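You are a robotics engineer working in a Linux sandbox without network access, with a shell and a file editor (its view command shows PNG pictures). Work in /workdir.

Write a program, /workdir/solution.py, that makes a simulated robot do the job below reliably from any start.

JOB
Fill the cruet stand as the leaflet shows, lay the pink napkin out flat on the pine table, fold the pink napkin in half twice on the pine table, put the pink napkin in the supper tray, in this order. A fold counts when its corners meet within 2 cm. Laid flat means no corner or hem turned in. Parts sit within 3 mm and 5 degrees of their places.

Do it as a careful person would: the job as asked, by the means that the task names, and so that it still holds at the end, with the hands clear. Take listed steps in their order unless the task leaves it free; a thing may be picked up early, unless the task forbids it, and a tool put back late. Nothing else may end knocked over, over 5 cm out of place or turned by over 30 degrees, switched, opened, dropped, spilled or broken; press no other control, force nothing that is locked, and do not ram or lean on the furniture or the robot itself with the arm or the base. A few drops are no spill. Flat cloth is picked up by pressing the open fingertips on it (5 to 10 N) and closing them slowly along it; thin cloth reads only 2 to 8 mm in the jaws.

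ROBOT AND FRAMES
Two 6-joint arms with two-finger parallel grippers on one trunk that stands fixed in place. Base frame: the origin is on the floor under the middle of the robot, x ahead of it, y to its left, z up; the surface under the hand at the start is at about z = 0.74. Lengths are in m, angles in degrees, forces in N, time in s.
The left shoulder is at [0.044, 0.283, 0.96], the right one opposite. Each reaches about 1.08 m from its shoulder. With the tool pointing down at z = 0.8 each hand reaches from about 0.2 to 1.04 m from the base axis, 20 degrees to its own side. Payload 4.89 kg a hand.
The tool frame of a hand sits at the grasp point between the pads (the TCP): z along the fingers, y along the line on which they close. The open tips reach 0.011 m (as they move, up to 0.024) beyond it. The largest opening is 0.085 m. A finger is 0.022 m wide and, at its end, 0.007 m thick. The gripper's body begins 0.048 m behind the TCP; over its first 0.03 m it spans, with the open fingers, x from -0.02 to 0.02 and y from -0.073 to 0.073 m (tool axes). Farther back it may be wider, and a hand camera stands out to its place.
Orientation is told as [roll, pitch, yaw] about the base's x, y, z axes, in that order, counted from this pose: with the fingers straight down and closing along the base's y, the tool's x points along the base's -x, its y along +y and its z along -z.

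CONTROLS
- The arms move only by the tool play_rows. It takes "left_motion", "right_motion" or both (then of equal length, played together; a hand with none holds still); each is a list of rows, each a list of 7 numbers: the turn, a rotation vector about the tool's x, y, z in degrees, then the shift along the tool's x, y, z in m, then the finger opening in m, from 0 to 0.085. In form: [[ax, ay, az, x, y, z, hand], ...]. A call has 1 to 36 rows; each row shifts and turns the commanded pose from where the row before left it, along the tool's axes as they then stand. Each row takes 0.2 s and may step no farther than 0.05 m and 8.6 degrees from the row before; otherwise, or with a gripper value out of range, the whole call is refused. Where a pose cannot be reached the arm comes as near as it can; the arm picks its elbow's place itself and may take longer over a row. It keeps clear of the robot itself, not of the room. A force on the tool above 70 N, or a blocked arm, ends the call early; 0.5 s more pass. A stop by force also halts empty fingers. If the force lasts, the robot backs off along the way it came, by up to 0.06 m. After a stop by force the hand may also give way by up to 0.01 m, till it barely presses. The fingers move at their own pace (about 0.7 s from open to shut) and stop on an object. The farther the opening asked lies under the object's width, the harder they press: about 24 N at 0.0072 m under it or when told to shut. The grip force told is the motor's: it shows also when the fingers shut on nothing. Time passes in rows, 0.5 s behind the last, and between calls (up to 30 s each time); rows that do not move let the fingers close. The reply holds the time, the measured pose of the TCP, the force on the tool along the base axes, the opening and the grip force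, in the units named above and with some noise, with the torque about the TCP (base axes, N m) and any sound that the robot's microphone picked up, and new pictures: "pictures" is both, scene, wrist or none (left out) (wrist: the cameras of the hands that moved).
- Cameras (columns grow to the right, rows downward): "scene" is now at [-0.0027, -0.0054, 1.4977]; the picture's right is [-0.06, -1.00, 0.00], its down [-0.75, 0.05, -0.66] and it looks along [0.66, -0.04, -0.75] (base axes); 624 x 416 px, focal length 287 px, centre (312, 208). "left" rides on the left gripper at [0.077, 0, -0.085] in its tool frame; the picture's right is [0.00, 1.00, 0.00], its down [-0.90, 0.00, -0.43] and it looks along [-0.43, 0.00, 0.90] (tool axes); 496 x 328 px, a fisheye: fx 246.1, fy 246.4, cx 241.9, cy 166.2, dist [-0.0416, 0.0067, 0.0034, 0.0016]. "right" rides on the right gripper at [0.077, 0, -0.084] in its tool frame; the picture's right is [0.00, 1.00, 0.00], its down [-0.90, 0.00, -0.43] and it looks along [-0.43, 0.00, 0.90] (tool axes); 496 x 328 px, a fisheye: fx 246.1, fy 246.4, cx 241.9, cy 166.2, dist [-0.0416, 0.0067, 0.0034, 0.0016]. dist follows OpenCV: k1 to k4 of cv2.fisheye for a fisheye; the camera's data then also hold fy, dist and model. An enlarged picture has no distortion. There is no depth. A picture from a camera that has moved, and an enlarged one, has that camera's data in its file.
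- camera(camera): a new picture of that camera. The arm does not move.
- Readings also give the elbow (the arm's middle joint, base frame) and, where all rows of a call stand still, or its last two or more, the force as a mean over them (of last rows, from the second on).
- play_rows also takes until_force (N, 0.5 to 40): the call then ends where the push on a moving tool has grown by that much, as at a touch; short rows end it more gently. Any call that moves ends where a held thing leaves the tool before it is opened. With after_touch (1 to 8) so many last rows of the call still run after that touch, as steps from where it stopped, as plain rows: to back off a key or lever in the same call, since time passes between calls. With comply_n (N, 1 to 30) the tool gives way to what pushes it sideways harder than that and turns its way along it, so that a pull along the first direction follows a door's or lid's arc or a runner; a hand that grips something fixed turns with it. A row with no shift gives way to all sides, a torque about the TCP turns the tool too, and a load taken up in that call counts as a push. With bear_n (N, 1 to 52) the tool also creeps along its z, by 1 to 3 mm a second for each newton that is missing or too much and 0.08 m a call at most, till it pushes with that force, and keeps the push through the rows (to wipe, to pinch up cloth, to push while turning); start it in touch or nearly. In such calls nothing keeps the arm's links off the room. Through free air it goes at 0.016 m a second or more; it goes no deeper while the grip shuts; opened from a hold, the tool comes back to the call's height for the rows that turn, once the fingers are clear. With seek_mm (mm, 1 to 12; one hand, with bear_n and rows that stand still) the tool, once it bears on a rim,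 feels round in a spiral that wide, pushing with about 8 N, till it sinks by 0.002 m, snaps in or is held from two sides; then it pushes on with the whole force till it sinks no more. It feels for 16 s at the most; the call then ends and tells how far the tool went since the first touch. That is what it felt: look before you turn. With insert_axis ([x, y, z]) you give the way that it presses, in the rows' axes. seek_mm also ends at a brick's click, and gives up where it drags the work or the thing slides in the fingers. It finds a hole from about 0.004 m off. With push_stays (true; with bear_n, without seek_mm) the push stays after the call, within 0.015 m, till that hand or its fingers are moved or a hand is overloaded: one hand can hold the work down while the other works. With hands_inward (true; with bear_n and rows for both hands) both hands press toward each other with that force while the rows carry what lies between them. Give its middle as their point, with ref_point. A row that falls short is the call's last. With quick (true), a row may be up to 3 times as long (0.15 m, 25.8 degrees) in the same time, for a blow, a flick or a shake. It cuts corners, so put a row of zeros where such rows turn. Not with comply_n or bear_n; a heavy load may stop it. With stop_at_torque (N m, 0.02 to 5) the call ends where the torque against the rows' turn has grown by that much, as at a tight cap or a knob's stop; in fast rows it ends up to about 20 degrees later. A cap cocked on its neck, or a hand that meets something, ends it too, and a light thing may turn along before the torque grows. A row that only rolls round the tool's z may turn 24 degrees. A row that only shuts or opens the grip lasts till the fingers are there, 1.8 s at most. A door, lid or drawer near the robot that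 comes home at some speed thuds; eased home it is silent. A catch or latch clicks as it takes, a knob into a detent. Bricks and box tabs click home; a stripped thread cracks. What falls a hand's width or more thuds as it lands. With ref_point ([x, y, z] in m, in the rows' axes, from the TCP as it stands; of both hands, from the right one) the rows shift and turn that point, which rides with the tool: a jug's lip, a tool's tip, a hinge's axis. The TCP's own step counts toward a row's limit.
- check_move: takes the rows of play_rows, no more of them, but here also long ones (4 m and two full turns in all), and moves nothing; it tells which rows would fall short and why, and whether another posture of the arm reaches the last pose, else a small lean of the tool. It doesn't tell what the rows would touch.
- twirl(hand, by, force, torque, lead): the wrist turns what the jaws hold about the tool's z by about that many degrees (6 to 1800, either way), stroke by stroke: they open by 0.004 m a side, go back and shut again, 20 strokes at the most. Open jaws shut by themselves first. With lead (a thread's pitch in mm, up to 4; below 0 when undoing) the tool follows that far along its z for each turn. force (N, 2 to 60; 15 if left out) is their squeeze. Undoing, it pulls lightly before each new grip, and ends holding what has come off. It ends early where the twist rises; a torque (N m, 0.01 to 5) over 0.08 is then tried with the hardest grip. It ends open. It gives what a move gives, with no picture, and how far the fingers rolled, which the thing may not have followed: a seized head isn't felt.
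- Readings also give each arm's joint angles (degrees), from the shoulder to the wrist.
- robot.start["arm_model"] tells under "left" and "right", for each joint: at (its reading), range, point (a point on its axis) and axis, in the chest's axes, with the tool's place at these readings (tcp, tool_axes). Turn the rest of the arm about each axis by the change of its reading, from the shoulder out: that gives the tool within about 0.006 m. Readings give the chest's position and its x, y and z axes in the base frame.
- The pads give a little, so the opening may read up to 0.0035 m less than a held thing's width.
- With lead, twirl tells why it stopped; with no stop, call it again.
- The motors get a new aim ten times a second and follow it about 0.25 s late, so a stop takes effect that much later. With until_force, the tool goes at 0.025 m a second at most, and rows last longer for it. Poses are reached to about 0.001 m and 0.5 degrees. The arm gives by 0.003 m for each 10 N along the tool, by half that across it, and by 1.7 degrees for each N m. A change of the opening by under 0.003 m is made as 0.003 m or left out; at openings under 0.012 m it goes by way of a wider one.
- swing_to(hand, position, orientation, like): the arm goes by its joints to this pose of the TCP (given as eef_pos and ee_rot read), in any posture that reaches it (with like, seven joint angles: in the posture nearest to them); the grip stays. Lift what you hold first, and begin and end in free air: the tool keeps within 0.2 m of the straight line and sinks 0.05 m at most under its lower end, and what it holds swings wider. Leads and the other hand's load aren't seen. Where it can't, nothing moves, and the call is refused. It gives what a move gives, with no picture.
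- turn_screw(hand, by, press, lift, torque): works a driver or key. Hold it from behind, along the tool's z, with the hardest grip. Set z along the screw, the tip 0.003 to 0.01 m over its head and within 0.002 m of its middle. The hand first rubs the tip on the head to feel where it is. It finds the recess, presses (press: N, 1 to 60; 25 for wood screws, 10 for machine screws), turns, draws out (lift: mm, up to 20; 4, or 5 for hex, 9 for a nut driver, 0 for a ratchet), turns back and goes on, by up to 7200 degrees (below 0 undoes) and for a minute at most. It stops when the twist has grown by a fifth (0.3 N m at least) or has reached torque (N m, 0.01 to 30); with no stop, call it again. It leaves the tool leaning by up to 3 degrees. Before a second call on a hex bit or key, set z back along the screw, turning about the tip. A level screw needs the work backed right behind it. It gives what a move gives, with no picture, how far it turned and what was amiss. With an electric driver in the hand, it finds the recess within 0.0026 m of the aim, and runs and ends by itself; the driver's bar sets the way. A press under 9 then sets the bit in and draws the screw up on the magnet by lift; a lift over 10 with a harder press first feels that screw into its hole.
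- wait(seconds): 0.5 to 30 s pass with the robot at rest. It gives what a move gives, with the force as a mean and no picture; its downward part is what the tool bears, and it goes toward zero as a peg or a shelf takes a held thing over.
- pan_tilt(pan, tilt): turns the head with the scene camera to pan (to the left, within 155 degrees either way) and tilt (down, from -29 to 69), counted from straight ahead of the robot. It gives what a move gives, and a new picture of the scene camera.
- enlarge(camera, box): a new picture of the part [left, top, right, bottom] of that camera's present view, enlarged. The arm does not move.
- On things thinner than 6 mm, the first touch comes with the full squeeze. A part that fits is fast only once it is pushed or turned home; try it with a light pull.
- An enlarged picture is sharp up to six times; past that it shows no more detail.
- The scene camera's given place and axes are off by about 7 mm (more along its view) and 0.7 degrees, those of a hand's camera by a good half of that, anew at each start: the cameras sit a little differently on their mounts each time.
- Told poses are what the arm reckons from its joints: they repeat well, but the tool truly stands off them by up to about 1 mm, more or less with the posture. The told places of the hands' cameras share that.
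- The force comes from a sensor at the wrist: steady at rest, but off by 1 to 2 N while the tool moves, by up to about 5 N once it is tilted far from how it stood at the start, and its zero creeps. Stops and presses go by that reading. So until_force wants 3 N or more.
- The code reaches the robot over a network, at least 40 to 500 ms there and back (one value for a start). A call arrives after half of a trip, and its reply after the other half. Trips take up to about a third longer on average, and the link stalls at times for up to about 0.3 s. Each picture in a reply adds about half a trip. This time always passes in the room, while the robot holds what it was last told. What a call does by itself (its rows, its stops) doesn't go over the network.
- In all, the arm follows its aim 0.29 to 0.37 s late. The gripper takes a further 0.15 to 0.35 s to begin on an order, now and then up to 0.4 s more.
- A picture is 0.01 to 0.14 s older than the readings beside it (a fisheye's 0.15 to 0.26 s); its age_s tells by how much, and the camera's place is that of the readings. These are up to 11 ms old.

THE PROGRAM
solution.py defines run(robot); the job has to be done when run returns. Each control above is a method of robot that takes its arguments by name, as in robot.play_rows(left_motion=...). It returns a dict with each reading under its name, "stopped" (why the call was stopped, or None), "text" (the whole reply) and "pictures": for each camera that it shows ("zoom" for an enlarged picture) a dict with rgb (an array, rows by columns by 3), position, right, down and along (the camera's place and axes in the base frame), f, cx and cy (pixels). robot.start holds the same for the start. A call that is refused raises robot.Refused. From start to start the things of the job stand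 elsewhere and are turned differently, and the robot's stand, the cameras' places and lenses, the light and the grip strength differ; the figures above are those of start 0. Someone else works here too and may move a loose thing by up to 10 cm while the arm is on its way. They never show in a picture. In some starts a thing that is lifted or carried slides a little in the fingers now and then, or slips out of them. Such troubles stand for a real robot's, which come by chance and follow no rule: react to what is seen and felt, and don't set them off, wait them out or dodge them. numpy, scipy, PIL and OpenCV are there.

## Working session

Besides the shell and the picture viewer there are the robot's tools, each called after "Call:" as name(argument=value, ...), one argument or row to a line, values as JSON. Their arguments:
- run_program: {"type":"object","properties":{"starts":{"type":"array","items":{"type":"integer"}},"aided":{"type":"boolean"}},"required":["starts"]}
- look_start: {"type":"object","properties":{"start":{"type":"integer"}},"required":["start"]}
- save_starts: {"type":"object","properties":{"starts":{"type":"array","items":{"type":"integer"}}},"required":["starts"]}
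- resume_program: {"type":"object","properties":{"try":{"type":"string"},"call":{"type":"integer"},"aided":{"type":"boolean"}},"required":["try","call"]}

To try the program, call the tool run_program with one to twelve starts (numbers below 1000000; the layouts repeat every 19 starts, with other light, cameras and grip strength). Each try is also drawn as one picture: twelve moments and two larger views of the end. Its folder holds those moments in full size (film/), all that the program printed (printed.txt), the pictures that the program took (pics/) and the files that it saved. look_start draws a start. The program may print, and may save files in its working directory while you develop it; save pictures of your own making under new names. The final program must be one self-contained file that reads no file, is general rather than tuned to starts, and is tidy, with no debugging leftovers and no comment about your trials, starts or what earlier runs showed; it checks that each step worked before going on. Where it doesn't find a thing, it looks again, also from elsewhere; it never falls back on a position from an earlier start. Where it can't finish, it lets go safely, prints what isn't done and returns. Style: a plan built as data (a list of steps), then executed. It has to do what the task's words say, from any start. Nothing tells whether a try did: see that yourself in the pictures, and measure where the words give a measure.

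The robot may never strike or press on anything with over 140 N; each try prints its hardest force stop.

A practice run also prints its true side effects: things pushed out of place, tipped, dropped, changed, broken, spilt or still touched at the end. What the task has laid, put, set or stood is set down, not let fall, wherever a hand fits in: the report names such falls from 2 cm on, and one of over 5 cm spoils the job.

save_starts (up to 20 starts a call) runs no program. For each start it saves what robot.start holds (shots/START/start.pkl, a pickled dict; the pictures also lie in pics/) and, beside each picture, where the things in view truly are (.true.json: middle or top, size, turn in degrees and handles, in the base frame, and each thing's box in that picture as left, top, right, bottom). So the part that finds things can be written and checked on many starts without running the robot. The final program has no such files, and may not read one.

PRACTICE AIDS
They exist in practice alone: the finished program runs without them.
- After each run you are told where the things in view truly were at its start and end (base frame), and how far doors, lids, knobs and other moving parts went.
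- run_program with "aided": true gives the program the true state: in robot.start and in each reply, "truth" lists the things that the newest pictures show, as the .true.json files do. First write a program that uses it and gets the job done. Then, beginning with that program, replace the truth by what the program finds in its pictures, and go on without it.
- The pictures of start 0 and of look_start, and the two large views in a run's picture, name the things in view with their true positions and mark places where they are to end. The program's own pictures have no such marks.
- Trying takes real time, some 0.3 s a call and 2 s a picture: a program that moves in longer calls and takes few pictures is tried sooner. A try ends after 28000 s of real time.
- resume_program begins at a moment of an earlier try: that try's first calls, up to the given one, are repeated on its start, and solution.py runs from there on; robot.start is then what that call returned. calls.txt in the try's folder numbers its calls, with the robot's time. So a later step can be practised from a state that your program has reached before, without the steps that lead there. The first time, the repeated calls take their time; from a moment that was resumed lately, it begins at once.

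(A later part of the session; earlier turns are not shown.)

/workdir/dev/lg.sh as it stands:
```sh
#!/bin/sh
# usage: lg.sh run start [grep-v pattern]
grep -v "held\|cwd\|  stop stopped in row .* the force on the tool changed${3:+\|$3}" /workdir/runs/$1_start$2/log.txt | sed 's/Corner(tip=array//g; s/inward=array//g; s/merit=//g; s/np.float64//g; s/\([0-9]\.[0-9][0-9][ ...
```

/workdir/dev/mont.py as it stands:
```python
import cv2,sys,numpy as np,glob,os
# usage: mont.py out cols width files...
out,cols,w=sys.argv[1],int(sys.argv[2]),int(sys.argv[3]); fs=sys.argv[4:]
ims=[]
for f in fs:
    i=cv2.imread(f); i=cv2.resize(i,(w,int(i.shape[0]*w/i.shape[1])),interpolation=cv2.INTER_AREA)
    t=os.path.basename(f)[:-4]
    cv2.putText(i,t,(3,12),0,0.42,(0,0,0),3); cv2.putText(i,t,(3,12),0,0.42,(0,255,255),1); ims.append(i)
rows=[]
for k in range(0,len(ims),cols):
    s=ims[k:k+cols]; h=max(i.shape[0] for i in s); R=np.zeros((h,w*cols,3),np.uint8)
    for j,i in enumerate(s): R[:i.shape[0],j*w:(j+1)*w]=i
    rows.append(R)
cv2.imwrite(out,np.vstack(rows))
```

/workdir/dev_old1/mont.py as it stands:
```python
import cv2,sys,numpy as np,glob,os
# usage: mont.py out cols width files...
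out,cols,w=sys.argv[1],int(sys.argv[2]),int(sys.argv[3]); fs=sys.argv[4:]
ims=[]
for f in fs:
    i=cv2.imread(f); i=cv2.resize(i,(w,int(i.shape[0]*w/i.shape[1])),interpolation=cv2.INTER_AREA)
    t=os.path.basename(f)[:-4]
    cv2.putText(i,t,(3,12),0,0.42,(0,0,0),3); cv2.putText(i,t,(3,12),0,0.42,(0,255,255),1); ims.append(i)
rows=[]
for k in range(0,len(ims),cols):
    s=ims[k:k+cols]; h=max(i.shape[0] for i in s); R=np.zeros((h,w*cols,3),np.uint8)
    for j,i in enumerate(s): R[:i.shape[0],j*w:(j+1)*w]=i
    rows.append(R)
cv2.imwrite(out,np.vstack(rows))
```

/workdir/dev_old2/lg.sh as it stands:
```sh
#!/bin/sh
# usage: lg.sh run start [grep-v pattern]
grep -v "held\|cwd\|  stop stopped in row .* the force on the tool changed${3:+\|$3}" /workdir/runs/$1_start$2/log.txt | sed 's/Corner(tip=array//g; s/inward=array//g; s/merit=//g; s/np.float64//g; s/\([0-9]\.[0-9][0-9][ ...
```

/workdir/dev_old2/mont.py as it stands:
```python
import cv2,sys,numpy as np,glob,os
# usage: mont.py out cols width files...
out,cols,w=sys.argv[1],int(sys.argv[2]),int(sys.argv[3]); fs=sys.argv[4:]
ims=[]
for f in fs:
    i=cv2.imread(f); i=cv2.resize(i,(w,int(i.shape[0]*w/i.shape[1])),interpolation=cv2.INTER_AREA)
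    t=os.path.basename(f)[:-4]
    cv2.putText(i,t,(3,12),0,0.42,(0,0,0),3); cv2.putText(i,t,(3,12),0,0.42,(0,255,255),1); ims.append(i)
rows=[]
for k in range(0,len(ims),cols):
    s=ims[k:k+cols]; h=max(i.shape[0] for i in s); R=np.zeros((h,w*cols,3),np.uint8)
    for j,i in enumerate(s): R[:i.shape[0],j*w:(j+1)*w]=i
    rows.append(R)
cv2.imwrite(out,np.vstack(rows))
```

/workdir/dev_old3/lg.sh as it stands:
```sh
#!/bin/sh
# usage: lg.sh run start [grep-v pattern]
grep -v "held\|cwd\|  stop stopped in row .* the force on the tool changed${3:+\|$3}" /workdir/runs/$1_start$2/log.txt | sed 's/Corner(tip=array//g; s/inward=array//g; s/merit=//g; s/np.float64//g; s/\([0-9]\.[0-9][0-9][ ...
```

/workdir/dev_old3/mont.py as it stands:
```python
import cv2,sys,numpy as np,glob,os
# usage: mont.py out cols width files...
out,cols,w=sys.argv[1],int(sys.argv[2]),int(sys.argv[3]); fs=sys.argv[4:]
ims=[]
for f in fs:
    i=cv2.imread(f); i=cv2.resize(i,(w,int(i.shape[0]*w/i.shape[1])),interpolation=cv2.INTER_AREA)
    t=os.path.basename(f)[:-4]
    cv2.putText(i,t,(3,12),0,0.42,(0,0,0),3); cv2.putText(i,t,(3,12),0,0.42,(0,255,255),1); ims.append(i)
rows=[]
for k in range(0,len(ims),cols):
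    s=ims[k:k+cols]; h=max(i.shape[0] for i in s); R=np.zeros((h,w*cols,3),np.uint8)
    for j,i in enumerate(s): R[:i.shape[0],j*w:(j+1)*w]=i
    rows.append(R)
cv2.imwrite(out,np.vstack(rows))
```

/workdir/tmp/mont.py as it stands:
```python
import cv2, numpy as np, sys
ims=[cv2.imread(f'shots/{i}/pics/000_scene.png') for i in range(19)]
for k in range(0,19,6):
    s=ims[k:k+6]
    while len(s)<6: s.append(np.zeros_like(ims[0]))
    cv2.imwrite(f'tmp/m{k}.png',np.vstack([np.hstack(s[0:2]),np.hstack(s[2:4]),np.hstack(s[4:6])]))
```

```bash
cd /workdir; W=230 dev/lg.sh 046 0 | awk '/STEP make room/{f=1} f' | grep -v "  find\|  stand " | head -130
```

```text
[174 531s] STEP make room for the napkin
[179 544s]   tray 0.987 Frame(centre=array([ 0.725,-0.387]),yaw=-15.0) None
[179 545s]   bed Frame(centre=array([ 0.451 ,-0.160]),yaw=(0.231)) 0.019 [ 0.000 -0.12  ]
[181 554s]   tray 0.938 Frame(centre=array([ 0.721,-0.387]),yaw=-15.0) 0.913
[192 592s]   tray 0.984 Frame(centre=array([ 0.729,-0.499]),yaw=-15.0) None
[192 592s]   tray slid Frame(centre=array([ 0.729,-0.499]),yaw=-15.0) Frame(centre=array([ 0.726 ,-0.507]),yaw=-15.0)
[192 592s] STEP lay the napkin out flat
[195 604s] CLOTH area 0.319 open 0.27 top 0.797 [[669,0,1],[736,-101,1],[603,-222,1],[529,-84,1]] gaps [121,232,163,180,208,157]
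[195 604s]   shape? 0 [173,78,187,318] [34,58] 76
[195 604s]   shape? 1 [173,78,187,318] [34,58] 76
[195 604s]   shape? 2 [173,78,187,318] [34,58] 76
[195 604s]   pair ([ 0.527,-0.083]),([ 0.920,-0.391]),0.705) ([ 0.608,-0.225 ]),([0.724,0.689]),0.359) 2.07
[197 612s]   corner seen-expected [0,-1] true-expected [[1,-1,1]]
[202 645s]   pinch left 0.042 0.002
[204 657s] CLOTH area 0.248 open 0.36 top 0.797 [[672,2,1],[736,-100,1],[593,-224,1],[540,4,18]] gaps [120,239,133,189,223,235]
[206 678s]   corner seen-expected [5,-3] true-expected [[-8,3,1]]
[212 742s]   pinch right 0.042 0
[216 767s]   corner seen-expected [4,18] true-expected [[-8,27,1]]
[221 828s]   pinch right 0.048 0.002
[223 860s]   taut 0.190
[225 900s]   lean 10
[230 923s] CLOTH area 0.669 open 0.59 top 0.775 [[541,-23,1],[614,-286,0],[732,-271,1],[746,-36,14]] gaps [273,313,206,119,283,236]
[230 923s]   shape? 0 [269,189,241,281] [20,46] 18
[230 923s]   shape? 1 [269,189,241,281] [20,46] 18
[230 923s]   shape? 2 [269,189,241,281] [20,46] 18
[230 923s]   pair ([ 0.540,-0.022]),([ 0.713,-0.700]),0.876) ([ 0.600,-0.295]),([0.287,0.957]),0.213) 2.127
[232 930s]   corner seen-expected [1,0] true-expected [[1,-1,1]]
[237 965s]   pinch left 0.042 0
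[241 971s]   corner seen-expected [7,-8] true-expected [[6,-6,1]]
[246 993s]   pinch left 0.048 0.002
[248 999s] CLOTH area 0.323 open 0.56 top 0.789 [[532,-43,32],[600,-274,0],[723,-265,1],[684,-1,15]] gaps [243,294,159,123,286,267]
[250 1011s]   corner seen-expected [-1,1] true-expected [[-17,8,0]]
[255 1080s]   pinch right 0.042 0.002
[257 1115s]   taut 0.187
[259 1149s]   lean 10
[264 1161s] CLOTH area 0.818 open 0.72 top 0.772 [[726,-41,3],[736,-248,6],[565,-345,1],[534,-42,7]] gaps [207,344,192,197,289,305]
[264 1161s]   shape? 0 [312,229,298,258] [4,13] 14
[264 1161s]   shape? 1 [312,229,298,258] [4,13] 14
[264 1161s]   shape? 2 [312,229,298,258] [4,13] 14
[264 1161s]   pair ([ 0.529 ,-0.037]),([ 0.773,-0.633]),1.0) ([ 0.561,-0.347]),([0.607,0.794]),1.0) 4.787
[266 1167s]   corner seen-expected [2,-6] true-expected [[5,-5,7]]
[267 1168s]   corner seen-expected [3,1] true-expected [[4,3,1]]
[274 1194s]   corner seen-expected [1,0] true-expected [[-17,-4,3]]
[275 1195s]   corner seen-expected [0,5] true-expected [[-17,6,-14]]
[279 1216s]   TRUE scooped -30 [[620,-21,3],[611,-236,4],[435,-308,27],[445,-10,16]] gaps [215,342,176,192,281,298] top 0.771 tips [[453,-36,6],[454,-279,7]]
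[281 1242s]   taut 0.245
[283 1277s]   lean 10
[288 1300s] CLOTH area 1.073 open 0.98 top 0.751 [[475,3,3],[471,-302,1],[783,-312,7],[778,-10,1]] gaps [305,441,303,312,424,302]
[288 1300s]   shape? 0 [308,311,310,313] [3,9] 12
[288 1300s]   shape? 1 [308,311,310,313] [3,9] 12
[288 1300s]   shape? 2 [308,311,310,313] [3,9] 12
[288 1300s]   pair ([0.470,0.005]),([ 0.702,-0.711]),1.0) ([ 0.473,-0.302]),([0.713,0.700]),1.0) 4.788
[290 1307s]   corner seen-expected [4,-3] true-expected [[4,-2,3]]
[291 1309s]   corner seen-expected [-1,2] true-expected [[-3,1,1]]
[298 1339s]   corner seen-expected [1,-1] true-expected [[-18,-2,-8]]
[299 1340s]   corner seen-expected [0,1] true-expected [[-9,6,-15]]
[303 1361s]   TRUE scooped -30 [[444,-10,29],[435,-304,17],[740,-319,6],[733,-15,1]] gaps [294,429,290,306,415,304] top 0.769 tips [[453,-39,7],[453,-281,7]]
[305 1383s]   taut 0.252
[307 1409s]   lean 10
[312 1423s] CLOTH area 1.084 open 0.99 top 0.757 [[781,-3,1],[781,-309,11],[473,-318,1],[476,-15,17]] gaps [306,441,306,308,424,303]
[312 1423s]   shape? 0 [307,314,312,316] [3,13] 17
[312 1423s]   shape? 1 [307,314,312,316] [3,13] 17
[312 1423s]   shape? 2 [307,314,312,316] [3,13] 17
[312 1423s]   pair ([ 0.467,-0.010]),([ 0.719,-0.694]),1.0) ([ 0.470,-0.317]),([0.698,0.715]),1.0) 4.787
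[314 1428s]   corner seen-expected [7,-9] true-expected [[9,-5,17]]
[315 1430s]   corner seen-expected [3,-1] true-expected [[3,0,1]]
[322 1448s]   corner seen-expected [1,6] true-expected [[-23,-3,7]]
[323 1450s]   corner seen-expected [0,4] true-expected [[-14,5,-13]]
[327 1466s]   TRUE scooped -30 [[724,16,1],[739,-290,11],[440,-305,22],[450,-12,12]] gaps [307,429,276,300,401,293] top 0.763 tips [[453,-33,6],[454,-278,7]]
[329 1482s]   taut 0.257
[331 1502s]   lean 10
[336 1515s] CLOTH area 1.084 open 0.99 top 0.754 [[487,16,3],[467,-295,1],[780,-316,8],[787,-9,1]] gaps [312,443,301,314,429,307]
[336 1515s]   shape? 0 [315,310,312,310] [2,7] 8
[336 1515s] STEP fold the napkin in half
[339 1520s] CLOTH area 1.084 open 0.99 top 0.754 [[487,16,3],[467,-295,1],[780,-316,8],[787,-9,1]] gaps [312,443,301,314,429,307]
[339 1520s]   shape? 0 [315,310,312,310] [2,7] 8
[341 1527s]   corner seen-expected [2,-3] true-expected [[1,-3,3]]
[342 1528s]   corner seen-expected [-1,3] true-expected [[-3,1,1]]
[349 1559s]   corner seen-expected [1,-1] true-expected [[-18,-2,-6]]
[350 1560s]   corner seen-expected [0,0] true-expected [[-12,6,-14]]
[354 1583s]   TRUE scooped -30 [[443,-10,29],[434,-309,19],[741,-319,7],[731,-11,1]] gaps [299,430,289,307,421,308] top 0.769 tips [[453,-37,7],[453,-286,6]]
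[356 1588s]   bites [0.026 0.028] 0.076
[359 1613s]   corner seen-expected [-10,-15] true-expected [[-9,-8,1]]
[360 1617s]   corner seen-expected [6,1] true-expected [[3,-1,8]]
[362 1637s]   corner seen-expected [-2,23] true-expected [[-13,3,36],[-1,7,1]]
[363 1640s]   corner seen-expected [4,1] true-expected [[-25,1,38],[3,-3,7]]
[363 1640s]   lean 30 gaps [0.     0.003]
[364 1643s]   TRUE landed [[661,-15,36],[664,-315,37],[692,-319,7],[673,-11,1]] gaps [300,307,37,41,306,309] top 0.777 tips [[649,-43,16],[662,-292,15]]
[369 1661s] CLOTH area 0.550 open 0.5 top 0.754 [[681,-13,7],[685,-316,14],[692,-319,6],[677,-10,1]] gaps [303,306,8,11,306,309]
[369 1661s]   shape? 1 [320,155,312,155] [2,6] 3
[369 1661s] STEP fold the napkin in half again
[372 1665s] CLOTH area 0.550 open 0.5 top 0.754 [[681,-13,7],[685,-316,14],[692,-319,6],[677,-10,1]] gaps [303,306,8,11,306,309]
[372 1665s]   shape? 1 [320,155,312,155] [2,6] 3
[374 1670s]   corner seen-expected [0,-1] true-expected []
[375 1672s]   corner seen-expected [-1,0] true-expected []
[381 1703s]   TRUE turned [[742,-232,7],[437,-231,12],[434,-240,4],[745,-228,1]] gaps [305,308,8,12,308,311] top 0.752 tips [[705,-160,56],[469,-160,57]]
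[383 1708s]   corner seen-expected [1,-1] true-expected []
[384 1710s]   corner seen-expected [0,-3] true-expected [[-14,7,12],[-17,-2,4]]
[388 1733s]   TRUE scooped -30 [[739,-231,7],[445,-228,24],[445,-238,22],[742,-227,1]] gaps [295,294,8,10,298,298] top 0.769 tips [[452,-101,7],[454,-223,8]]
[390 1740s]   bites [0.028 0.026] 0.058
[393 1764s]   corner seen-expected [1,1] true-expected []
[394 1768s]   corner seen-expected [-5,10] true-expected [[-7,5,6],[-5,9,1]]
[396 1788s]   corner seen-expected [8,-1] true-expected []
[397 1792s]   corner seen-expected [-1,-3] true-expected [[-2,-5,1],[-15,10,32],[-16,-1,32],[1,-4,1]]
[397 1792s]   lean 30 gaps [0.007 0.    ]
[398 1795s]   TRUE landed [[683,-235,1],[670,-220,32],[669,-231,32],[686,-234,1]] gaps [37,34,3,11,38,35] top 0.778 tips [[662,-96,17],[660,-216,17]]
[401 1822s]   corner seen-expected [1,-2] true-expected []
[402 1826s]   corner seen-expected [0,-2] true-expected [[-2,-7,5],[1,-4,1]]
[404 1858s]   corner seen-expected [6,-1] true-expected []
[405 1863s]   corner seen-expected [-1,-3] true-expected [[-2,-4,2],[-17,9,32],[-17,-2,32],[0,-3,1]]
[405 1863s]   lean 30 gaps [0.005 0.    ]
[406 1867s]   TRUE landed [[684,-236,2],[669,-223,32],[669,-234,32],[686,-235,1]] gaps [36,34,2,11,37,35] top 0.778 tips [[670,-98,17],[660,-219,17]]
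[409 1898s]   corner seen-expected [0,-2] true-expected []
[410 1903s]   corner seen-expected [2,-1] true-expected [[-2,-6,6],[0,-3,1]]
[412 1933s]   corner seen-expected [5,-1] true-expected []
[413 1937s]   corner seen-expected [-2,-2] true-expected [[-2,-4,1],[-16,9,32],[-16,-2,32],[0,-3,1]]
[413 1937s]   lean 30 gaps [0.005 0.    ]
[414 1941s]   TRUE landed [[685,-237,1],[671,-224,32],[671,-235,32],[687,-236,1]] gaps [36,34,2,11,37,35] top 0.778 tips [[677,-100,17],[662,-220,17]]
[420 1977s] CLOTH area 0.279 open 0.26 top 0.766 [[684,-239,5],[569,-194,12],[553,-222,20],[686,-236,1]] gaps [124,133,5,33,125,135]
[420 1977s]   shape? 2 [166,161,152,153] [3,7] 10
[420 1977s] STEP turn the napkin's open corner to the table's edge
[423 1984s] CLOTH area 0.279 open 0.26 top 0.766 [[684,-239,5],[569,-194,12],[553,-222,20],[686,-236,1]] gaps [124,133,5,33,125,135]
[423 1984s]   shape? 2 [166,161,152,153] [3,7] 10
[423 1984s]   corner 0.242 -0.078 0.04 0.029
[430 2030s]   TRUE slid [[439,-150,10],[524,-66,12],[505,-39,19],[441,-152,10]] gaps [120,129,3,34,120,130] top 0.77 tips [[530,221,196],[524,-120,47]]
[430 2030s] STEP put the tray back,if it was moved aside
[435 2038s]   tray 0.984 Frame(centre=array([ 0.729,-0.499]),yaw=-15.0) None
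[437 2045s]   tray 0.947 Frame(centre=array([ 0.725,-0.499]),yaw=-15.0) 0.923
[442 2055s] STEP put the tray back,if it was moved aside
[447 2063s]   tray 0.983 Frame(centre=array([ 0.721,-0.403]),yaw=-18.0) None
```

```bash
cd /workdir && ls runs/046_start0/k4[0-3]*; sed -n '/^409 /,/^421 /p' runs/046_start0/moves.txt | cut -c1-330; python3 dev/mont.py tmp/m.png 3 520 runs/046_start0/k409_corner.jpg runs/046_start0/k412_corner.jpg runs/046_start0/k413_corner.jpg runs/046_start0/k369_cloth.jpg runs/046_start0/k420_cloth.jpg runs/046_start0/k288_cloth.jpg
```

```text
runs/046_start0/k401_corner.jpg
runs/046_start0/k402_corner.jpg
runs/046_start0/k404_corner.jpg
runs/046_start0/k405_corner.jpg
runs/046_start0/k409_corner.jpg
runs/046_start0/k410_corner.jpg
runs/046_start0/k412_corner.jpg
runs/046_start0/k413_corner.jpg
runs/046_start0/k420_cloth.jpg
runs/046_start0/k423_cloth.jpg
409 t797.6 camera camera=left  
410 t797.6 camera camera=right  
411 t802.9 play_rows left_motion=15 right_motion=15 L [0.6887, -0.096, 0.7778] [-30.2, -8.0, -85.4] F[-1.2, 0.0, 0.6] w0.002 g19.0 R [0.6744, -0.2237, 0.7778] [30.0, -7.9, 85.7] F[-0.6, -0.7, -1.4] w0.0024 g18.5 
412 t802.9 camera camera=left  
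413 t802.9 camera camera=right  
414 t802.9 enlarge camera=scene box=[200, 100, 460, 300]  
415 t806.9 play_rows left_motion=5 right_motion=5 L [0.6282, -0.0955, 0.8422] [-24.1, -8.5, -86.3] F[-0.7, 0.2, -0.4] w0.002 g19.0 R [0.6079, -0.2243, 0.8421] [23.9, -8.1, 86.5] F[0.0, 0.0, -0.6] w0.0024 g18.0 
416 t808.8 play_rows left_motion=1 right_motion=1 L [0.6282, -0.0955, 0.8427] [-24.1, -8.5, -86.3] F[-0.9, -0.4, 0.4] w0.024 g0.0 R [0.6079, -0.2241, 0.8424] [23.9, -8.1, 86.5] F[-0.1, 0.0, -0.7] w0.0244 g0.1 
417 t810.4 play_rows left_motion=3 right_motion=3 L [0.6414, -0.0905, 0.8732] [-24.1, -8.5, -86.3] F[-0.9, -0.1, 0.0] w0.024 g0.0 R [0.6216, -0.2298, 0.873] [23.9, -8.1, 86.5] F[-0.2, -0.1, -0.6] w0.0244 g0.1 
418 t812.2 play_rows left_motion=4 right_motion=4 L [0.6418, -0.0897, 0.9008] [0.0, -0.1, -89.7] F[-0.4, -0.1, 0.2] w0.024 g0.1 R [0.6217, -0.2295, 0.9007] [-0.2, 0.0, 90.0] F[0.4, 0.3, -1.1] w0.024 g0.1 
419 t815.9 play_rows left_motion=13 right_motion=13 L [0.5283, 0.2197, 0.9593] [0.0, 0.0, -45.1] F[-0.4, -0.5, 0.7] w0.024 g0.0 R [0.5306, -0.5393, 0.9602] [-0.3, -0.3, 45.2] F[0.2, -0.5, -0.6] w0.024 g0.1 
420 t815.9 enlarge camera=scene box=[270, 165, 441, 288]  
421 t818.2 play_rows left_motion=1 right_motion=1 L [0.5283, 0.2197, 0.9593] [0.0, 0.0, -45.1] F[-0.2, -0.6, 0.6] w0.024 g0.1 R [0.5307, -0.5392, 0.9602] [0.0, 0.0, 45.2] F[0.5, 0.0, -0.3] w0.024 g0.1 
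```

View /workdir/tmp/m.png

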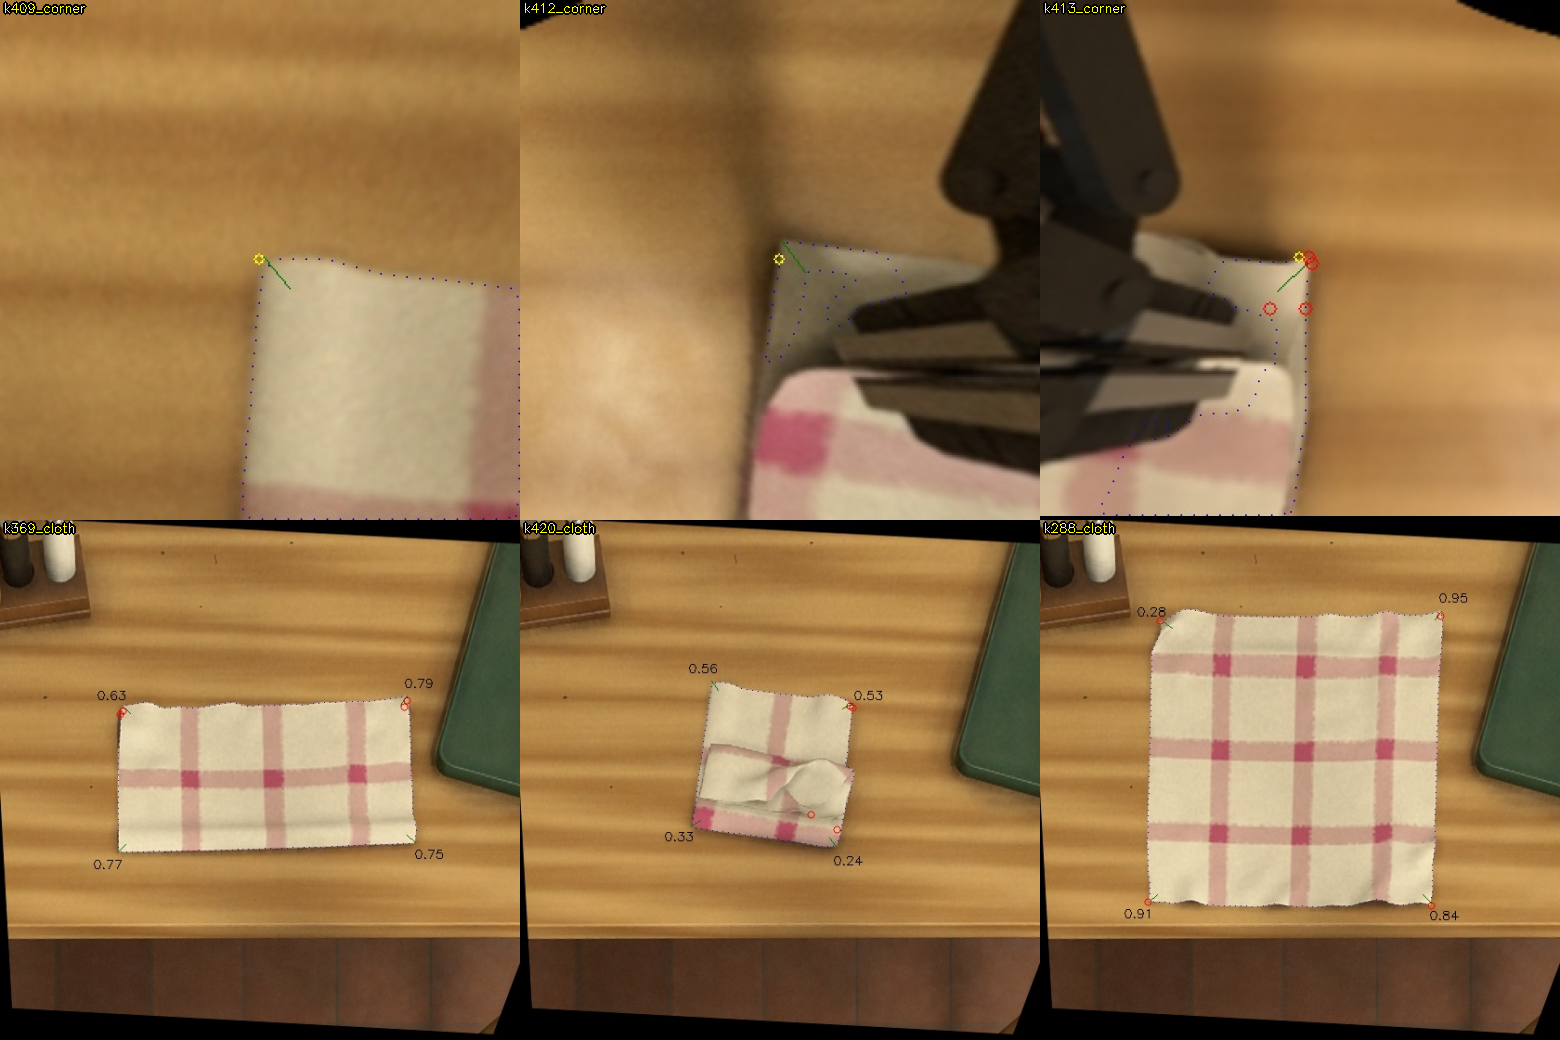

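```bash
cd /workdir && grep -n "held thing" runs/046_start*/moves.txt | cut -c1-330; sed -n '/^436 /,/^446 /p' runs/046_start0/moves.txt | cut -c1-300
```

```text
runs/046_start0/moves.txt:234:211 t390.7 play_rows right_motion=3 R [0.6108, -0.1835, 0.7855] [0.4, 0.3, -6.3] F[-0.3, -0.1, -0.2] w0.0 g9.7 stopped in row 3 (right hand): the held thing left the tool; the commanded pose is now the measured one
runs/046_start0/moves.txt:465:442 t866.4 play_rows right_motion=10 bear_n=8 R [0.7267, -0.3902, 0.7618] [-0.4, -0.3, -15.1] F[-0.3, 0.9, 3.0] w0.0645 g0.2 stopped in row 10 (right hand): the held thing left the tool; the commanded pose is now the measured one
runs/046_start0/moves.txt:508:485 t944.0 play_rows right_motion=11 bear_n=8 R [0.7217, -0.4753, 0.7619] [0.0, 0.1, -14.7] F[0.6, 0.3, -0.2] w0.07 g0.1 stopped in row 9 (right hand): the held thing left the tool; the commanded pose is now the measured one
runs/046_start0/moves.txt:524:501 t974.2 play_rows right_motion=2 R [0.7258, -0.5316, 0.8155] [0.0, 0.0, -14.9] F[0.2, 0.5, 0.1] w0.07 g0.7 stopped in row 2 (right hand): the held thing left the tool; the commanded pose is now the measured one
runs/046_start0/moves.txt:942:919 t1819.4 play_rows right_motion=2 R [0.7203, -0.3919, 0.8135] [0.2, 0.2, -15.0] F[0.3, 0.8, -0.7] w0.0645 g0.1 stopped in row 2 (right hand): the held thing left the tool; the commanded pose is now the measured one
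runs/046_start0/moves.txt:970:947 t1868.2 play_rows right_motion=8 bear_n=8 R [0.7219, -0.4507, 0.7614] [0.1, -0.2, -15.2] F[0.6, 0.6, -0.6] w0.0704 g0.1 stopped in row 6 (right hand): the held thing left the tool; the commanded pose is now the measured one
runs/046_start0/moves.txt:1203:1180 t2412.5 play_rows right_motion=2 R [0.7207, -0.3999, 0.8133] [0.0, 0.1, -15.4] F[0.0, 1.4, -1.6] w0.0704 g0.0 stopped in row 2 (right hand): the held thing left the tool; the commanded pose is now the measured one
runs/046_start1/moves.txt:347:322 t475.5 play_rows right_motion=2 R [0.5275, -0.0409, 0.8113] [-0.3, 0.0, -45.2] F[-0.2, 0.0, -1.1] w0.0851 g0.0 stopped in row 2 (right hand): the held thing left the tool; the commanded pose is now the measured one
runs/046_start16/moves.txt:132:107 t158.1 play_rows left_motion=5 L [0.6604, 0.261, 0.9279] [0.2, 0.0, 0.1] F[0.2, -0.3, -0.6] w0.0 g27.2 stopped in row 5 (left hand): the held thing left the tool; the commanded pose is now the measured one
runs/046_start5/moves.txt:324:299 t585.8 play_rows left_motion=3 L [0.3753, 0.0198, 0.7847] [-0.5, 0.0, 35.3] F[-0.2, -0.2, -0.2] w0.0 g17.1 stopped in row 3 (left hand): the held thing left the tool; the commanded pose is now the measured one
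436 t853.9 play_rows right_motion=17 R [0.7296, -0.4999, 0.8354] [0.0, 0.1, -15.1] F[0.6, 0.3, -0.3] w0.0704 g0.1 
437 t853.9 enlarge camera=scene box=[344, 138, 551, 258]  
438 t857.1 play_rows right_motion=6 R [0.7294, -0.5011, 0.8293] [0.0, 0.1, -15.1] F[0.7, 0.7, 0.2] w0.0704 g0.0 
439 t858.7 play_rows right_motion=2 R [0.7299, -0.4988, 0.7842] [0.1, -0.4, -14.6] F[0.5, 0.6, -0.4] w0.0704 g0.0 
440 t860.4 play_rows right_motion=1 until_force=8 R [0.7301, -0.4991, 0.7689] [0.1, -0.4, -14.6] F[0.5, 0.2, 0.1] w0.0704 g0.0 
441 t863.4 play_rows right_motion=6 bear_n=8 R [0.7303, -0.4996, 0.7594] [0.0, -0.2, -14.6] F[-0.6, 0.7, 7.4] w0.0719 g1.3 
442 t866.4 play_rows right_motion=10 bear_n=8 R [0.7267, -0.3902, 0.7618] [-0.4, -0.3, -15.1] F[-0.3, 0.9, 3.0] w0.0645 g0.2 stopped in row 10 (right hand): the held thing left the tool; the commanded pose is now the measured one
443 t868.0 play_rows right_motion=3 R [0.7264, -0.3903, 0.8988] [0.1, -0.2, -15.2] F[0.4, 0.1, -1.2] w0.07 g0.1 
444 t872.3 play_rows right_motion=16 R [0.4002, -0.54, 1.099] [-0.2, 0.1, 0.1] F[0.7, 0.2, -0.1] w0.07 g0.0 
445 t872.3 enlarge camera=scene box=[88, 116, 274, 271]  
446 t872.3 enlarge camera=scene box=[238, 113, 407, 263]  
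```

```bash
cd /workdir && W=230 dev/lg.sh 046 5 | awk '/STEP make room/{f=1} f' | grep -v "  find\|  stand \|shape? [12]" | head -90; grep -n "fell short\|passed its" runs/046_start5/log.txt | cut -c1-200
```

```text
[173 550s] STEP make room for the napkin
[178 563s]   tray 0.988 Frame(centre=array([ 0.576,-0.452]),yaw=-6.0) None
[178 563s]   bed Frame(centre=array([ 0.349,-0.100]),yaw=(0.067)) 0.024 [0. 0.]
[178 563s] STEP lay the napkin out flat
[181 575s] CLOTH area 0.317 open 0.28 top 0.802 [[555,-40,1],[612,-120,1],[481,-241,1],[393,-103,1]] gaps [98,214,174,178,220,164]
[181 575s]   shape? 0 [192,206,140,207] [27,36] 47
[181 575s]   pair ([ 0.390,-0.104]),([ 0.931,-0.363]),0.712) ([ 0.483 ,-0.245]),([0.632,0.774]),0.603) 2.275
[183 585s]   corner seen-expected [2,4] true-expected [[2,2,1]]
[188 623s]   pinch left 0.042 0.002
[190 636s] CLOTH area 0.218 open 0.37 top 0.8 [[555,-40,1],[611,-119,1],[470,-240,1],[412,-22,16]] gaps [97,217,145,186,222,226]
[192 656s]   corner seen-expected [1,5] true-expected [[-9,13,1]]
[197 706s]   pinch right 0.042 0.001
[201 735s]   corner seen-expected [4,6] true-expected [[-2,8,3]]
[206 805s]   pinch right 0.048 0.002
[208 840s]   taut 0.195
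[210 883s]   lean 20
[215 905s] CLOTH area 0.712 open 0.65 top 0.78 [[456,74,1],[514,-211,1],[645,-203,2],[631,32,1]] gaps [291,335,180,131,270,235]
[215 905s]   shape? 0 [309,201,264,251] [13,35] 17
[215 905s]   pair ([0.439,0.070]),([ 0.707,-0.706]),1.0) ([ 0.471 ,-0.236]),([0.634,0.772]),1.0) 4.759
[217 913s]   corner seen-expected [17,4] true-expected [[17,3,1]]
[218 915s]   corner seen-expected [14,8] true-expected []
[225 954s]   corner seen-expected [1,-4] true-expected [[-18,0,-6]]
[226 955s]   corner seen-expected [0,1] true-expected [[14,17,1]]
[227 956s] PRINT Could not lay the napkin out flat: the left hand fell short.
[227 956s] STEP lay the napkin out flat
[232 965s]   tray 0.988 Frame(centre=array([ 0.576,-0.452]),yaw=-6.0) None
[235 972s] CLOTH area 0.707 open 0.64 top 0.77 [[331,54,-6],[363,-237,1],[492,-244,2],[502,7,1]] gaps [293,339,177,129,281,251]
[235 972s]   shape? 0 [304,192,283,238] [3,22] 8
[235 972s]   pair ([0.328,0.046]),([ 0.666,-0.745]),1.0) ([ 0.330,-0.257]),([0.713,0.701 ]),1.0) 4.8
[237 977s]   corner seen-expected None true-expected [[2,8,-6]]
[238 978s]   corner seen-expected [19,4] true-expected [[32,20,1]]
[245 999s]   corner seen-expected [1,4] true-expected [[-17,8,-8]]
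[246 1000s]   corner seen-expected [0,-3] true-expected [[3,12,-69]]
[247 1001s] PRINT Could not lay the napkin out flat: the left hand fell short.
[247 1001s] STEP lay the napkin out flat
[252 1011s]   tray 0.988 Frame(centre=array([ 0.576,-0.452]),yaw=-6.0) None
[255 1019s] CLOTH area 0.683 open 0.61 top 0.77 [[332,60,-8],[352,-240,-69],[474,-248,2],[499,3,1]] gaps [307,339,177,141,293,252]
[255 1019s]   shape? 0 [310,175,282,237] [2,22] 6
[255 1019s]   pair ([0.328,0.052]),([ 0.643,-0.765]),1.0) ([ 0.330,-0.257 ]),([0.723,0.690]),1.0) 4.806
[257 1026s]   corner seen-expected None true-expected [[3,7,-8]]
[258 1028s]   corner seen-expected [19,2] true-expected [[21,17,-69]]
[262 1047s]   stop stopped in row 1 (right hand): the force on the tool passed its limit at 70 N (the readings are from after the stop); the commanded pose is now the measured one []
[262 1047s] PRINT Could not lay the napkin out flat: stopped in row 1 (right hand): the force on the tool passed its limit at 70 N (the readings are from after the stop); the commanded pose is now the measured one.
[262 1047s] STEP lay the napkin out flat
[269 1079s]   tray 0.988 Frame(centre=array([ 0.576,-0.452]),yaw=-6.0) None
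[272 1090s] CLOTH area 0.680 open 0.61 top 0.77 [[331,59,-9],[353,-243,-67],[475,-248,2],[497,3,1]] gaps [308,339,175,140,293,252]
[272 1090s]   shape? 0 [312,174,282,235] [2,22] 8
[272 1090s]   pair ([0.328,0.053]),([ 0.640,-0.767]),1.0) ([ 0.330,-0.259 ]),([0.720,0.693 ]),1.0) 4.809
[274 1097s]   corner seen-expected None true-expected [[2,6,-9]]
[275 1099s]   corner seen-expected [19,3] true-expected [[22,16,-67]]
[282 1138s]   corner seen-expected [1,1] true-expected [[-16,7,-12]]
[283 1140s]   corner seen-expected [0,-5] true-expected [[9,21,-90]]
[284 1141s] PRINT Could not lay the napkin out flat: the left hand fell short.
[284 1141s] STEP lay the napkin out flat
[289 1151s]   tray 0.988 Frame(centre=array([ 0.576,-0.452]),yaw=-6.0) None
[292 1158s] CLOTH area 0.651 open 0.58 top 0.77 [[333,63,-12],[358,-235,-90],[454,-253,2],[494,-2,1]] gaps [309,339,174,134,285,254]
[292 1158s]   shape? 0 [260,183,331,235] [18,35] 49
[292 1158s]   pair ([0.329,0.059]),([ 0.596,-0.803]),0.771) ([0.554 ,0.000]),([-0.857,-0.514]),0.595) 1.647
[294 1163s]   corner seen-expected [20,-2] true-expected [[4,3,-12]]
[300 1197s]   pinch left 0.042 0
[304 1204s]   corner seen-expected [0,-9] true-expected [[-20,-2,-17]]
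[309 1239s]   pinch left 0.048 0.002
[311 1263s] CLOTH area 0.037 open 0.13 top 0.789 [[406,151,1],[282,191,-209],[337,127,-303],[334,88,-126]] gaps [247,313,159,126,142,181]
[313 1288s]   corner seen-expected None true-expected []
[313 1288s] PRINT Could not lay the napkin out flat: the napkin's corner is not where it was.
[313 1288s] STEP lay the napkin out flat
[320 1317s]   tray 0.988 Frame(centre=array([ 0.576,-0.452]),yaw=-6.0) None
[323 1326s] CLOTH none
[328 1337s]   tray 0.988 Frame(centre=array([ 0.576,-0.452]),yaw=-6.0) None
[342 1374s] PRINT Could not lay the napkin out flat: the napkin is nowhere to be seen.
[342 1374s] PRINT Not done: lay the napkin out flat; fold the napkin in half; fold the napkin in half again; turn the napkin's open corner to the table's edge; put the tray back,if it was moved aside; put the napkin in the tray.
[342 1374s] END
111:[227 956s sim442] PRINT Could not lay the napkin out flat: the left hand fell short.
124:[247 1001s sim479] PRINT Could not lay the napkin out flat: the left hand fell short.
135:[262 1047s sim507]   stop stopped in row 1 (right hand): the force on the tool passed its limit at 70 N (the readings are from after the stop); the commanded pose is now the measured one []
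136:[262 1047s sim507] PRINT Could not lay the napkin out flat: stopped in row 1 (right hand): the force on the tool passed its limit at 70 N (the readings are from after the stop); the commanded pose
149:[284 1141s sim548] PRINT Could not lay the napkin out flat: the left hand fell short.
```

```bash
cd /workdir && sed -n '/^216 /,/^229 /p;/^258 /,/^264 /p' runs/046_start5/moves.txt | cut -c1-330; for s in 12 16; do echo == $s; W=230 dev/lg.sh 046 $s | awk '/STEP make room/{f=1} f' | grep -v "  find\|  stand \|shape? [12]" | head -42; done
```

```text
216 t423.5 play_rows left_motion=14 right_motion=14 L [0.482, 0.0392, 0.8356] [0.1, -0.2, -84.0] F[0.3, -0.2, 0.5] w0.0 g28.2 R [0.506, -0.1972, 0.8353] [-0.1, -0.1, 96.2] F[0.9, -0.3, 0.3] w0.0 g26.1 
217 t423.5 camera camera=left  
218 t423.5 camera camera=right  
219 t426.8 play_rows left_motion=3 right_motion=3 L [0.499, 0.0455, 0.7888] [-0.1, -0.1, -84.5] F[-0.4, 0.0, 0.0] w0.0 g27.9 R [0.5225, -0.1919, 0.7898] [-0.2, -0.1, 95.7] F[0.9, -0.1, -0.1] w0.0 g26.5 
220 t428.5 play_rows left_motion=1 right_motion=1 until_force=8 L [0.4986, 0.0457, 0.773] [-0.1, -0.1, -84.5] F[-0.5, -0.2, 0.1] w0.0 g28.1 R [0.5228, -0.192, 0.7737] [-0.2, -0.1, 95.7] F[0.0, 0.3, -0.7] w0.0 g26.7 
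221 t430.9 play_rows left_motion=6 right_motion=6 bear_n=8 L [0.499, 0.0455, 0.765] [0.0, 0.0, -84.5] F[-1.1, 0.6, 8.0] w0.0 g27.8 R [0.5227, -0.1917, 0.7651] [-0.4, 0.0, 95.7] F[0.5, -0.9, 7.9] w0.0 g26.7 
222 t434.8 play_rows left_motion=14 right_motion=14 bear_n=8 L [0.3695, 0.0192, 0.765] [0.1, 0.1, -89.9] F[2.2, 1.1, 9.3] w0.0 g28.1 R [0.37, -0.2183, 0.7649] [0.0, 0.2, 89.9] F[3.0, 0.0, 7.6] w0.0 g26.8 
223 t436.2 play_rows left_motion=2 right_motion=2 L [0.3666, 0.0197, 0.8205] [-0.2, 0.0, -89.9] F[0.3, -0.3, -0.3] w0.0 g27.9 R [0.3669, -0.22, 0.8214] [0.3, 0.1, 89.9] F[1.2, 0.7, -0.7] w0.0 g26.7 
224 t439.1 play_rows left_motion=9 right_motion=9 L [0.3562, 0.0228, 0.8155] [25.4, -0.2, -90.0] F[-0.1, 0.0, -0.6] w0.0851 g0.0 R [0.3562, -0.2232, 0.8163] [-25.4, -0.3, 90.0] F[0.4, 0.1, 1.1] w0.0851 g0.1 
225 t439.1 camera camera=left  
226 t439.1 camera camera=right  
227 t441.9 play_rows left_motion=5 right_motion=5 L [0.3548, 0.0215, 0.7961] [25.9, -0.2, -90.0] F[-0.8, 0.0, -0.2] w0.0851 g0.2 R [0.3561, -0.2232, 0.8163] [-25.4, -0.3, 90.0] F[0.3, 0.0, 0.9] w0.0851 g0.0 
228 t443.8 play_rows left_motion=4 right_motion=4 L [0.3537, 0.0213, 0.9005] [0.2, 0.0, -90.0] F[0.0, 0.3, -0.6] w0.0851 g0.2 R [0.3552, -0.2229, 0.8999] [-0.5, -0.1, 90.1] F[0.0, 0.4, -1.2] w0.0851 g0.1 
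229 t448.9 play_rows left_motion=20 right_motion=20 L [0.3998, 0.5385, 1.1018] [0.0, 0.1, 0.1] F[-0.2, -0.1, 0.1] w0.0851 g0.0 R [0.399, -0.5394, 1.101] [-0.1, -0.4, -0.1] F[0.3, 0.2, -0.3] w0.0851 g0.0 
258 t498.6 camera camera=right  
259 t501.8 play_rows left_motion=3 right_motion=3 L [0.3707, 0.0204, 0.7892] [0.5, 0.2, -85.9] F[0.0, 0.0, 0.4] w0.0 g20.8 R [0.3874, -0.2177, 0.79] [0.0, 0.2, 93.8] F[0.1, -0.1, -0.4] w0.0 g27.5 
260 t503.5 play_rows left_motion=1 right_motion=1 until_force=8 L [0.3709, 0.0204, 0.773] [0.5, 0.2, -86.0] F[0.6, 0.0, 0.5] w0.0 g20.5 R [0.3874, -0.218, 0.7742] [0.0, 0.1, 93.7] F[0.3, 0.2, -0.3] w0.0 g28.2 
261 t506.0 play_rows left_motion=6 right_motion=6 bear_n=8 L [0.3713, 0.02, 0.7649] [0.6, 0.1, -86.0] F[-2.1, 1.5, 11.1] w0.0 g20.2 R [0.3868, -0.2176, 0.7652] [0.4, 0.0, 93.7] F[-1.9, -0.7, -0.8] w0.0 g28.4 
262 t507.0 play_rows left_motion=3 right_motion=3 bear_n=8 L [0.3711, 0.0202, 0.765] [0.5, 0.2, -86.0] F[-0.3, -0.5, 2.5] w0.0 g21.1 R [0.3883, -0.2176, 0.7655] [0.4, 0.0, 93.8] F[0.0, -0.1, 0.2] w0.0 g28.5 stopped in row 1 (right hand): the force on the tool passed its limit at 70 N (the readings are from after the stop); the c
263 t509.1 play_rows left_motion=1 right_motion=1 L [0.3721, 0.0202, 0.7653] [0.5, 0.1, -86.0] F[0.1, 0.0, 0.3] w0.0248 g0.0 R [0.3884, -0.2176, 0.7653] [0.3, 0.0, 93.8] F[-0.3, -0.2, 0.6] w0.0248 g0.0 
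264 t510.9 play_rows left_motion=3 right_motion=3 L [0.3708, 0.0205, 0.798] [0.5, 0.1, -86.0] F[0.0, -0.4, -0.5] w0.0248 g0.1 R [0.3878, -0.2177, 0.7986] [0.3, 0.0, 93.7] F[0.5, 0.2, -1.1] w0.0248 g0.0 
== 12
[173 467s] STEP make room for the napkin
[178 478s]   tray 0.973 Frame(centre=array([ 0.643,-0.251]),yaw=-3.0) None
[178 480s]   bed Frame(centre=array([0.449,0.060]),yaw=(-0.163)) 0.019 [0. 0.]
[178 480s] STEP lay the napkin out flat
[181 490s] CLOTH area 0.316 open 0.26 top 0.801 [[674,115,1],[702,1,1],[546,-39,1],[516,92,3]] gaps [117,200,160,161,207,134]
[181 490s]   shape? 0 [179,318,170,72] [37,62] 58
[181 490s]   pair ([0.514,0.097]),([ 0.457,-0.889 ]),0.682) ([ 0.572,-0.068]),([-0.081, 0.996]),0.241) 1.833
[183 497s]   corner seen-expected [0,-4] true-expected [[1,-6,3]]
[188 531s]   pinch left 0.042 0.002
[190 543s] CLOTH area 0.259 open 0.33 top 0.803 [[681,123,1],[700,3,1],[512,-2,1],[525,161,18]] gaps [121,210,161,188,236,164]
[192 563s]   corner seen-expected [0,-5] true-expected [[-6,25,1]]
[197 610s]   pinch right 0.042 0.001
[201 634s]   corner seen-expected [7,11] true-expected [[0,41,1]]
[206 676s]   pinch right 0.048 0.002
[208 700s]   taut 0.153
[210 747s]   lean 20
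[215 774s] CLOTH area 0.621 open 0.56 top 0.781 [[562,172,8],[597,-31,1],[729,-21,4],[736,156,10]] gaps [206,255,175,132,233,177]
[215 774s]   shape? 0 [244,229,245,231] [10,25] 36
[215 774s]   pair ([0.793,0.183]),([-0.424,-0.905]),0.151) ([0.567,0.176]),([ 0.690,-0.723 ]),0.653) 1.046
[217 785s]   corner seen-expected [-9,-5] true-expected [[-5,-5,8]]
[222 818s]   pinch right 0.042 0.001
[226 829s]   corner seen-expected [16,3] true-expected [[15,3,3]]
[227 831s] PRINT Could not lay the napkin out flat: the right hand fell short.
[227 831s] STEP lay the napkin out flat
[232 843s]   tray 0.973 Frame(centre=array([ 0.643,-0.251]),yaw=-3.0) None
[235 852s] CLOTH area 0.621 open 0.55 top 0.781 [[574,174,3],[598,-31,1],[729,-21,3],[730,160,10]] gaps [206,249,157,131,232,181]
[235 852s]   shape? 0 [244,229,248,229] [12,25] 34
[235 852s]   pair ([0.786,0.189 ]),([-0.403,-0.915]),0.152) ([0.576,0.177]),([ 0.639,-0.768]),0.457) 0.856
[236 859s] PRINT Could not lay the napkin out flat: the right hand fell short.
[236 859s] STEP lay the napkin out flat
[241 870s]   tray 0.973 Frame(centre=array([ 0.643,-0.251]),yaw=-3.0) None
[244 878s] CLOTH area 0.621 open 0.55 top 0.781 [[574,174,3],[598,-31,1],[729,-21,3],[730,160,10]] gaps [206,249,157,131,232,181]
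[244 878s]   shape? 0 [244,229,248,229] [12,25] 34
[244 878s]   pair ([0.785,0.188]),([-0.398,-0.917]),0.151) ([0.576,0.177]),([ 0.628,-0.777]),0.451) 0.848
[245 886s] PRINT Could not lay the napkin out flat: the right hand fell short.
[245 886s] STEP lay the napkin out flat
[250 898s]   tray 0.973 Frame(centre=array([ 0.643,-0.251]),yaw=-3.0) None
[253 908s] CLOTH area 0.621 open 0.55 top 0.781 [[574,174,3],[598,-31,1],[729,-21,3],[730,160,10]] gaps [206,249,157,131,232,181]
[253 908s]   shape? 0 [244,229,248,229] [12,25] 34
[253 908s]   pair ([0.786,0.188 ]),([-0.417,-0.908]),0.158) ([0.576,0.177 ]),([ 0.632,-0.774]),0.451) 0.85
[254 914s] PRINT Could not lay the napkin out flat: the right hand fell short.
[254 914s] STEP lay the napkin out flat
== 16
[190 482s] STEP make room for the napkin
[195 492s]   tray 0.989 Frame(centre=array([ 0.752,-0.442]),yaw=-21.0) None
[195 494s]   bed Frame(centre=array([ 0.400,-0.170]),yaw=(0.101)) 0.032 [ 0.000 -0.09  ]
[197 503s]   tray 0.958 Frame(centre=array([ 0.748,-0.438]),yaw=-21.0) 0.940
[208 529s]   tray 0.988 Frame(centre=array([ 0.756,-0.526]),yaw=-18.0) None
[208 530s]   tray slid Frame(centre=array([ 0.756,-0.526]),yaw=-18.0) Frame(centre=array([ 0.752,-0.532 ]),yaw=-21.0)
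[208 530s] STEP lay the napkin out flat
[211 538s] CLOTH area 0.315 open 0.26 top 0.802 [[632,-26,1],[720,-87,1],[625,-215,1],[511,-124,1]] gaps [107,189,156,159,212,146]
[211 538s]   shape? 0 [164,107,134,222] [26,41] 11
[211 538s]   pair ([ 0.630,-0.014]),([ 0.959,-0.282]),0.571) ([ 0.508,-0.123 ]),([ 0.996,-0.080]),0.838) 2.231
[213 548s]   corner seen-expected [2,-1] true-expected [[2,-1,1]]
[218 583s]   pinch right 0.042 0.002
[220 595s] CLOTH area 0.195 open 0.29 top 0.805 [[626,-23,0],[717,-99,1],[639,-245,1],[528,-231,17]] gaps [119,222,231,166,231,113]
[222 616s]   corner seen-expected [1,-2] true-expected [[3,-17,0]]
[227 680s]   pinch left 0.042 0.002
[229 708s]   taut 0.218
[231 748s]   lean 20
[236 770s] CLOTH area 0.768 open 0.67 top 0.773 [[683,-23,2],[474,-34,1],[588,-285,4],[705,-298,5]] gaps [209,279,276,276,351,118]
[236 770s]   shape? 0 [271,208,293,289] [10,24] 19
[236 770s]   pair ([ 0.472,-0.034]),([ 0.744,-0.667]),0.825) ([ 0.540,-0.292]),([0.602 ,0.798]),0.019) 1.946
[238 777s]   corner seen-expected [2,0] true-expected [[1,0,1]]
[243 809s]   pinch left 0.042 0.002
[245 815s] CLOTH area 0.349 open 0.68 top 0.781 [[643,2,2],[475,-65,13],[583,-287,2],[697,-288,2]] gaps [181,295,295,247,315,114]
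[247 830s]   corner seen-expected [-8,9] true-expected []
[252 900s]   pinch right 0.042 0.002
[254 950s]   taut 0.307
[256 973s]   lean 20
[261 987s] CLOTH area 0.676 open 0.57 top 0.777 [[639,-202,1],[724,13,1],[497,-191,1],[710,-336,37]] gaps [231,142,156,305,351,260]
[261 987s]   shape? 0 [724,708,6,234] [65,77] 448
[261 987s]   pair ([0.723,0.013]),([-0.103,-0.994]),0.611) ([ 0.495,-0.191 ]),([0.996,0.081]),0.854) 3.825
[263 992s]   corner seen-expected [1,0] true-expected [[1,0,1]]
[264 993s]   corner seen-expected [0,-1] true-expected [[1,0,1]]
[271 1034s]   corner seen-expected [0,7] true-expected [[-16,-1,-28]]
[272 1035s]   corner seen-expected [0,4] true-expected [[-19,2,-4]]
[273 1037s] PRINT Could not lay the napkin out flat: the left hand fell short.
[273 1037s] STEP lay the napkin out flat
[278 1051s]   tray 0.988 Frame(centre=array([ 0.756,-0.526]),yaw=-18.0) None
[281 1060s] CLOTH area 0.647 open 0.57 top 0.776 [[521,-192,1],[384,-18,-28],[381,-321,-4],[635,-264,36]] gaps [223,190,139,304,357,263]
[281 1060s]   shape? 0 [410,454,45,236] [54,91] 159
[281 1060s]   pair ([ 0.380,-0.016]),([ 0.776,-0.629]),0.811) ([ 0.381,-0.319]),([0.678,0.734]),0.944) 4.555
[283 1068s]   corner seen-expected None true-expected [[4,-2,-28]]
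[284 1069s]   corner seen-expected None true-expected [[0,-1,-4]]
```

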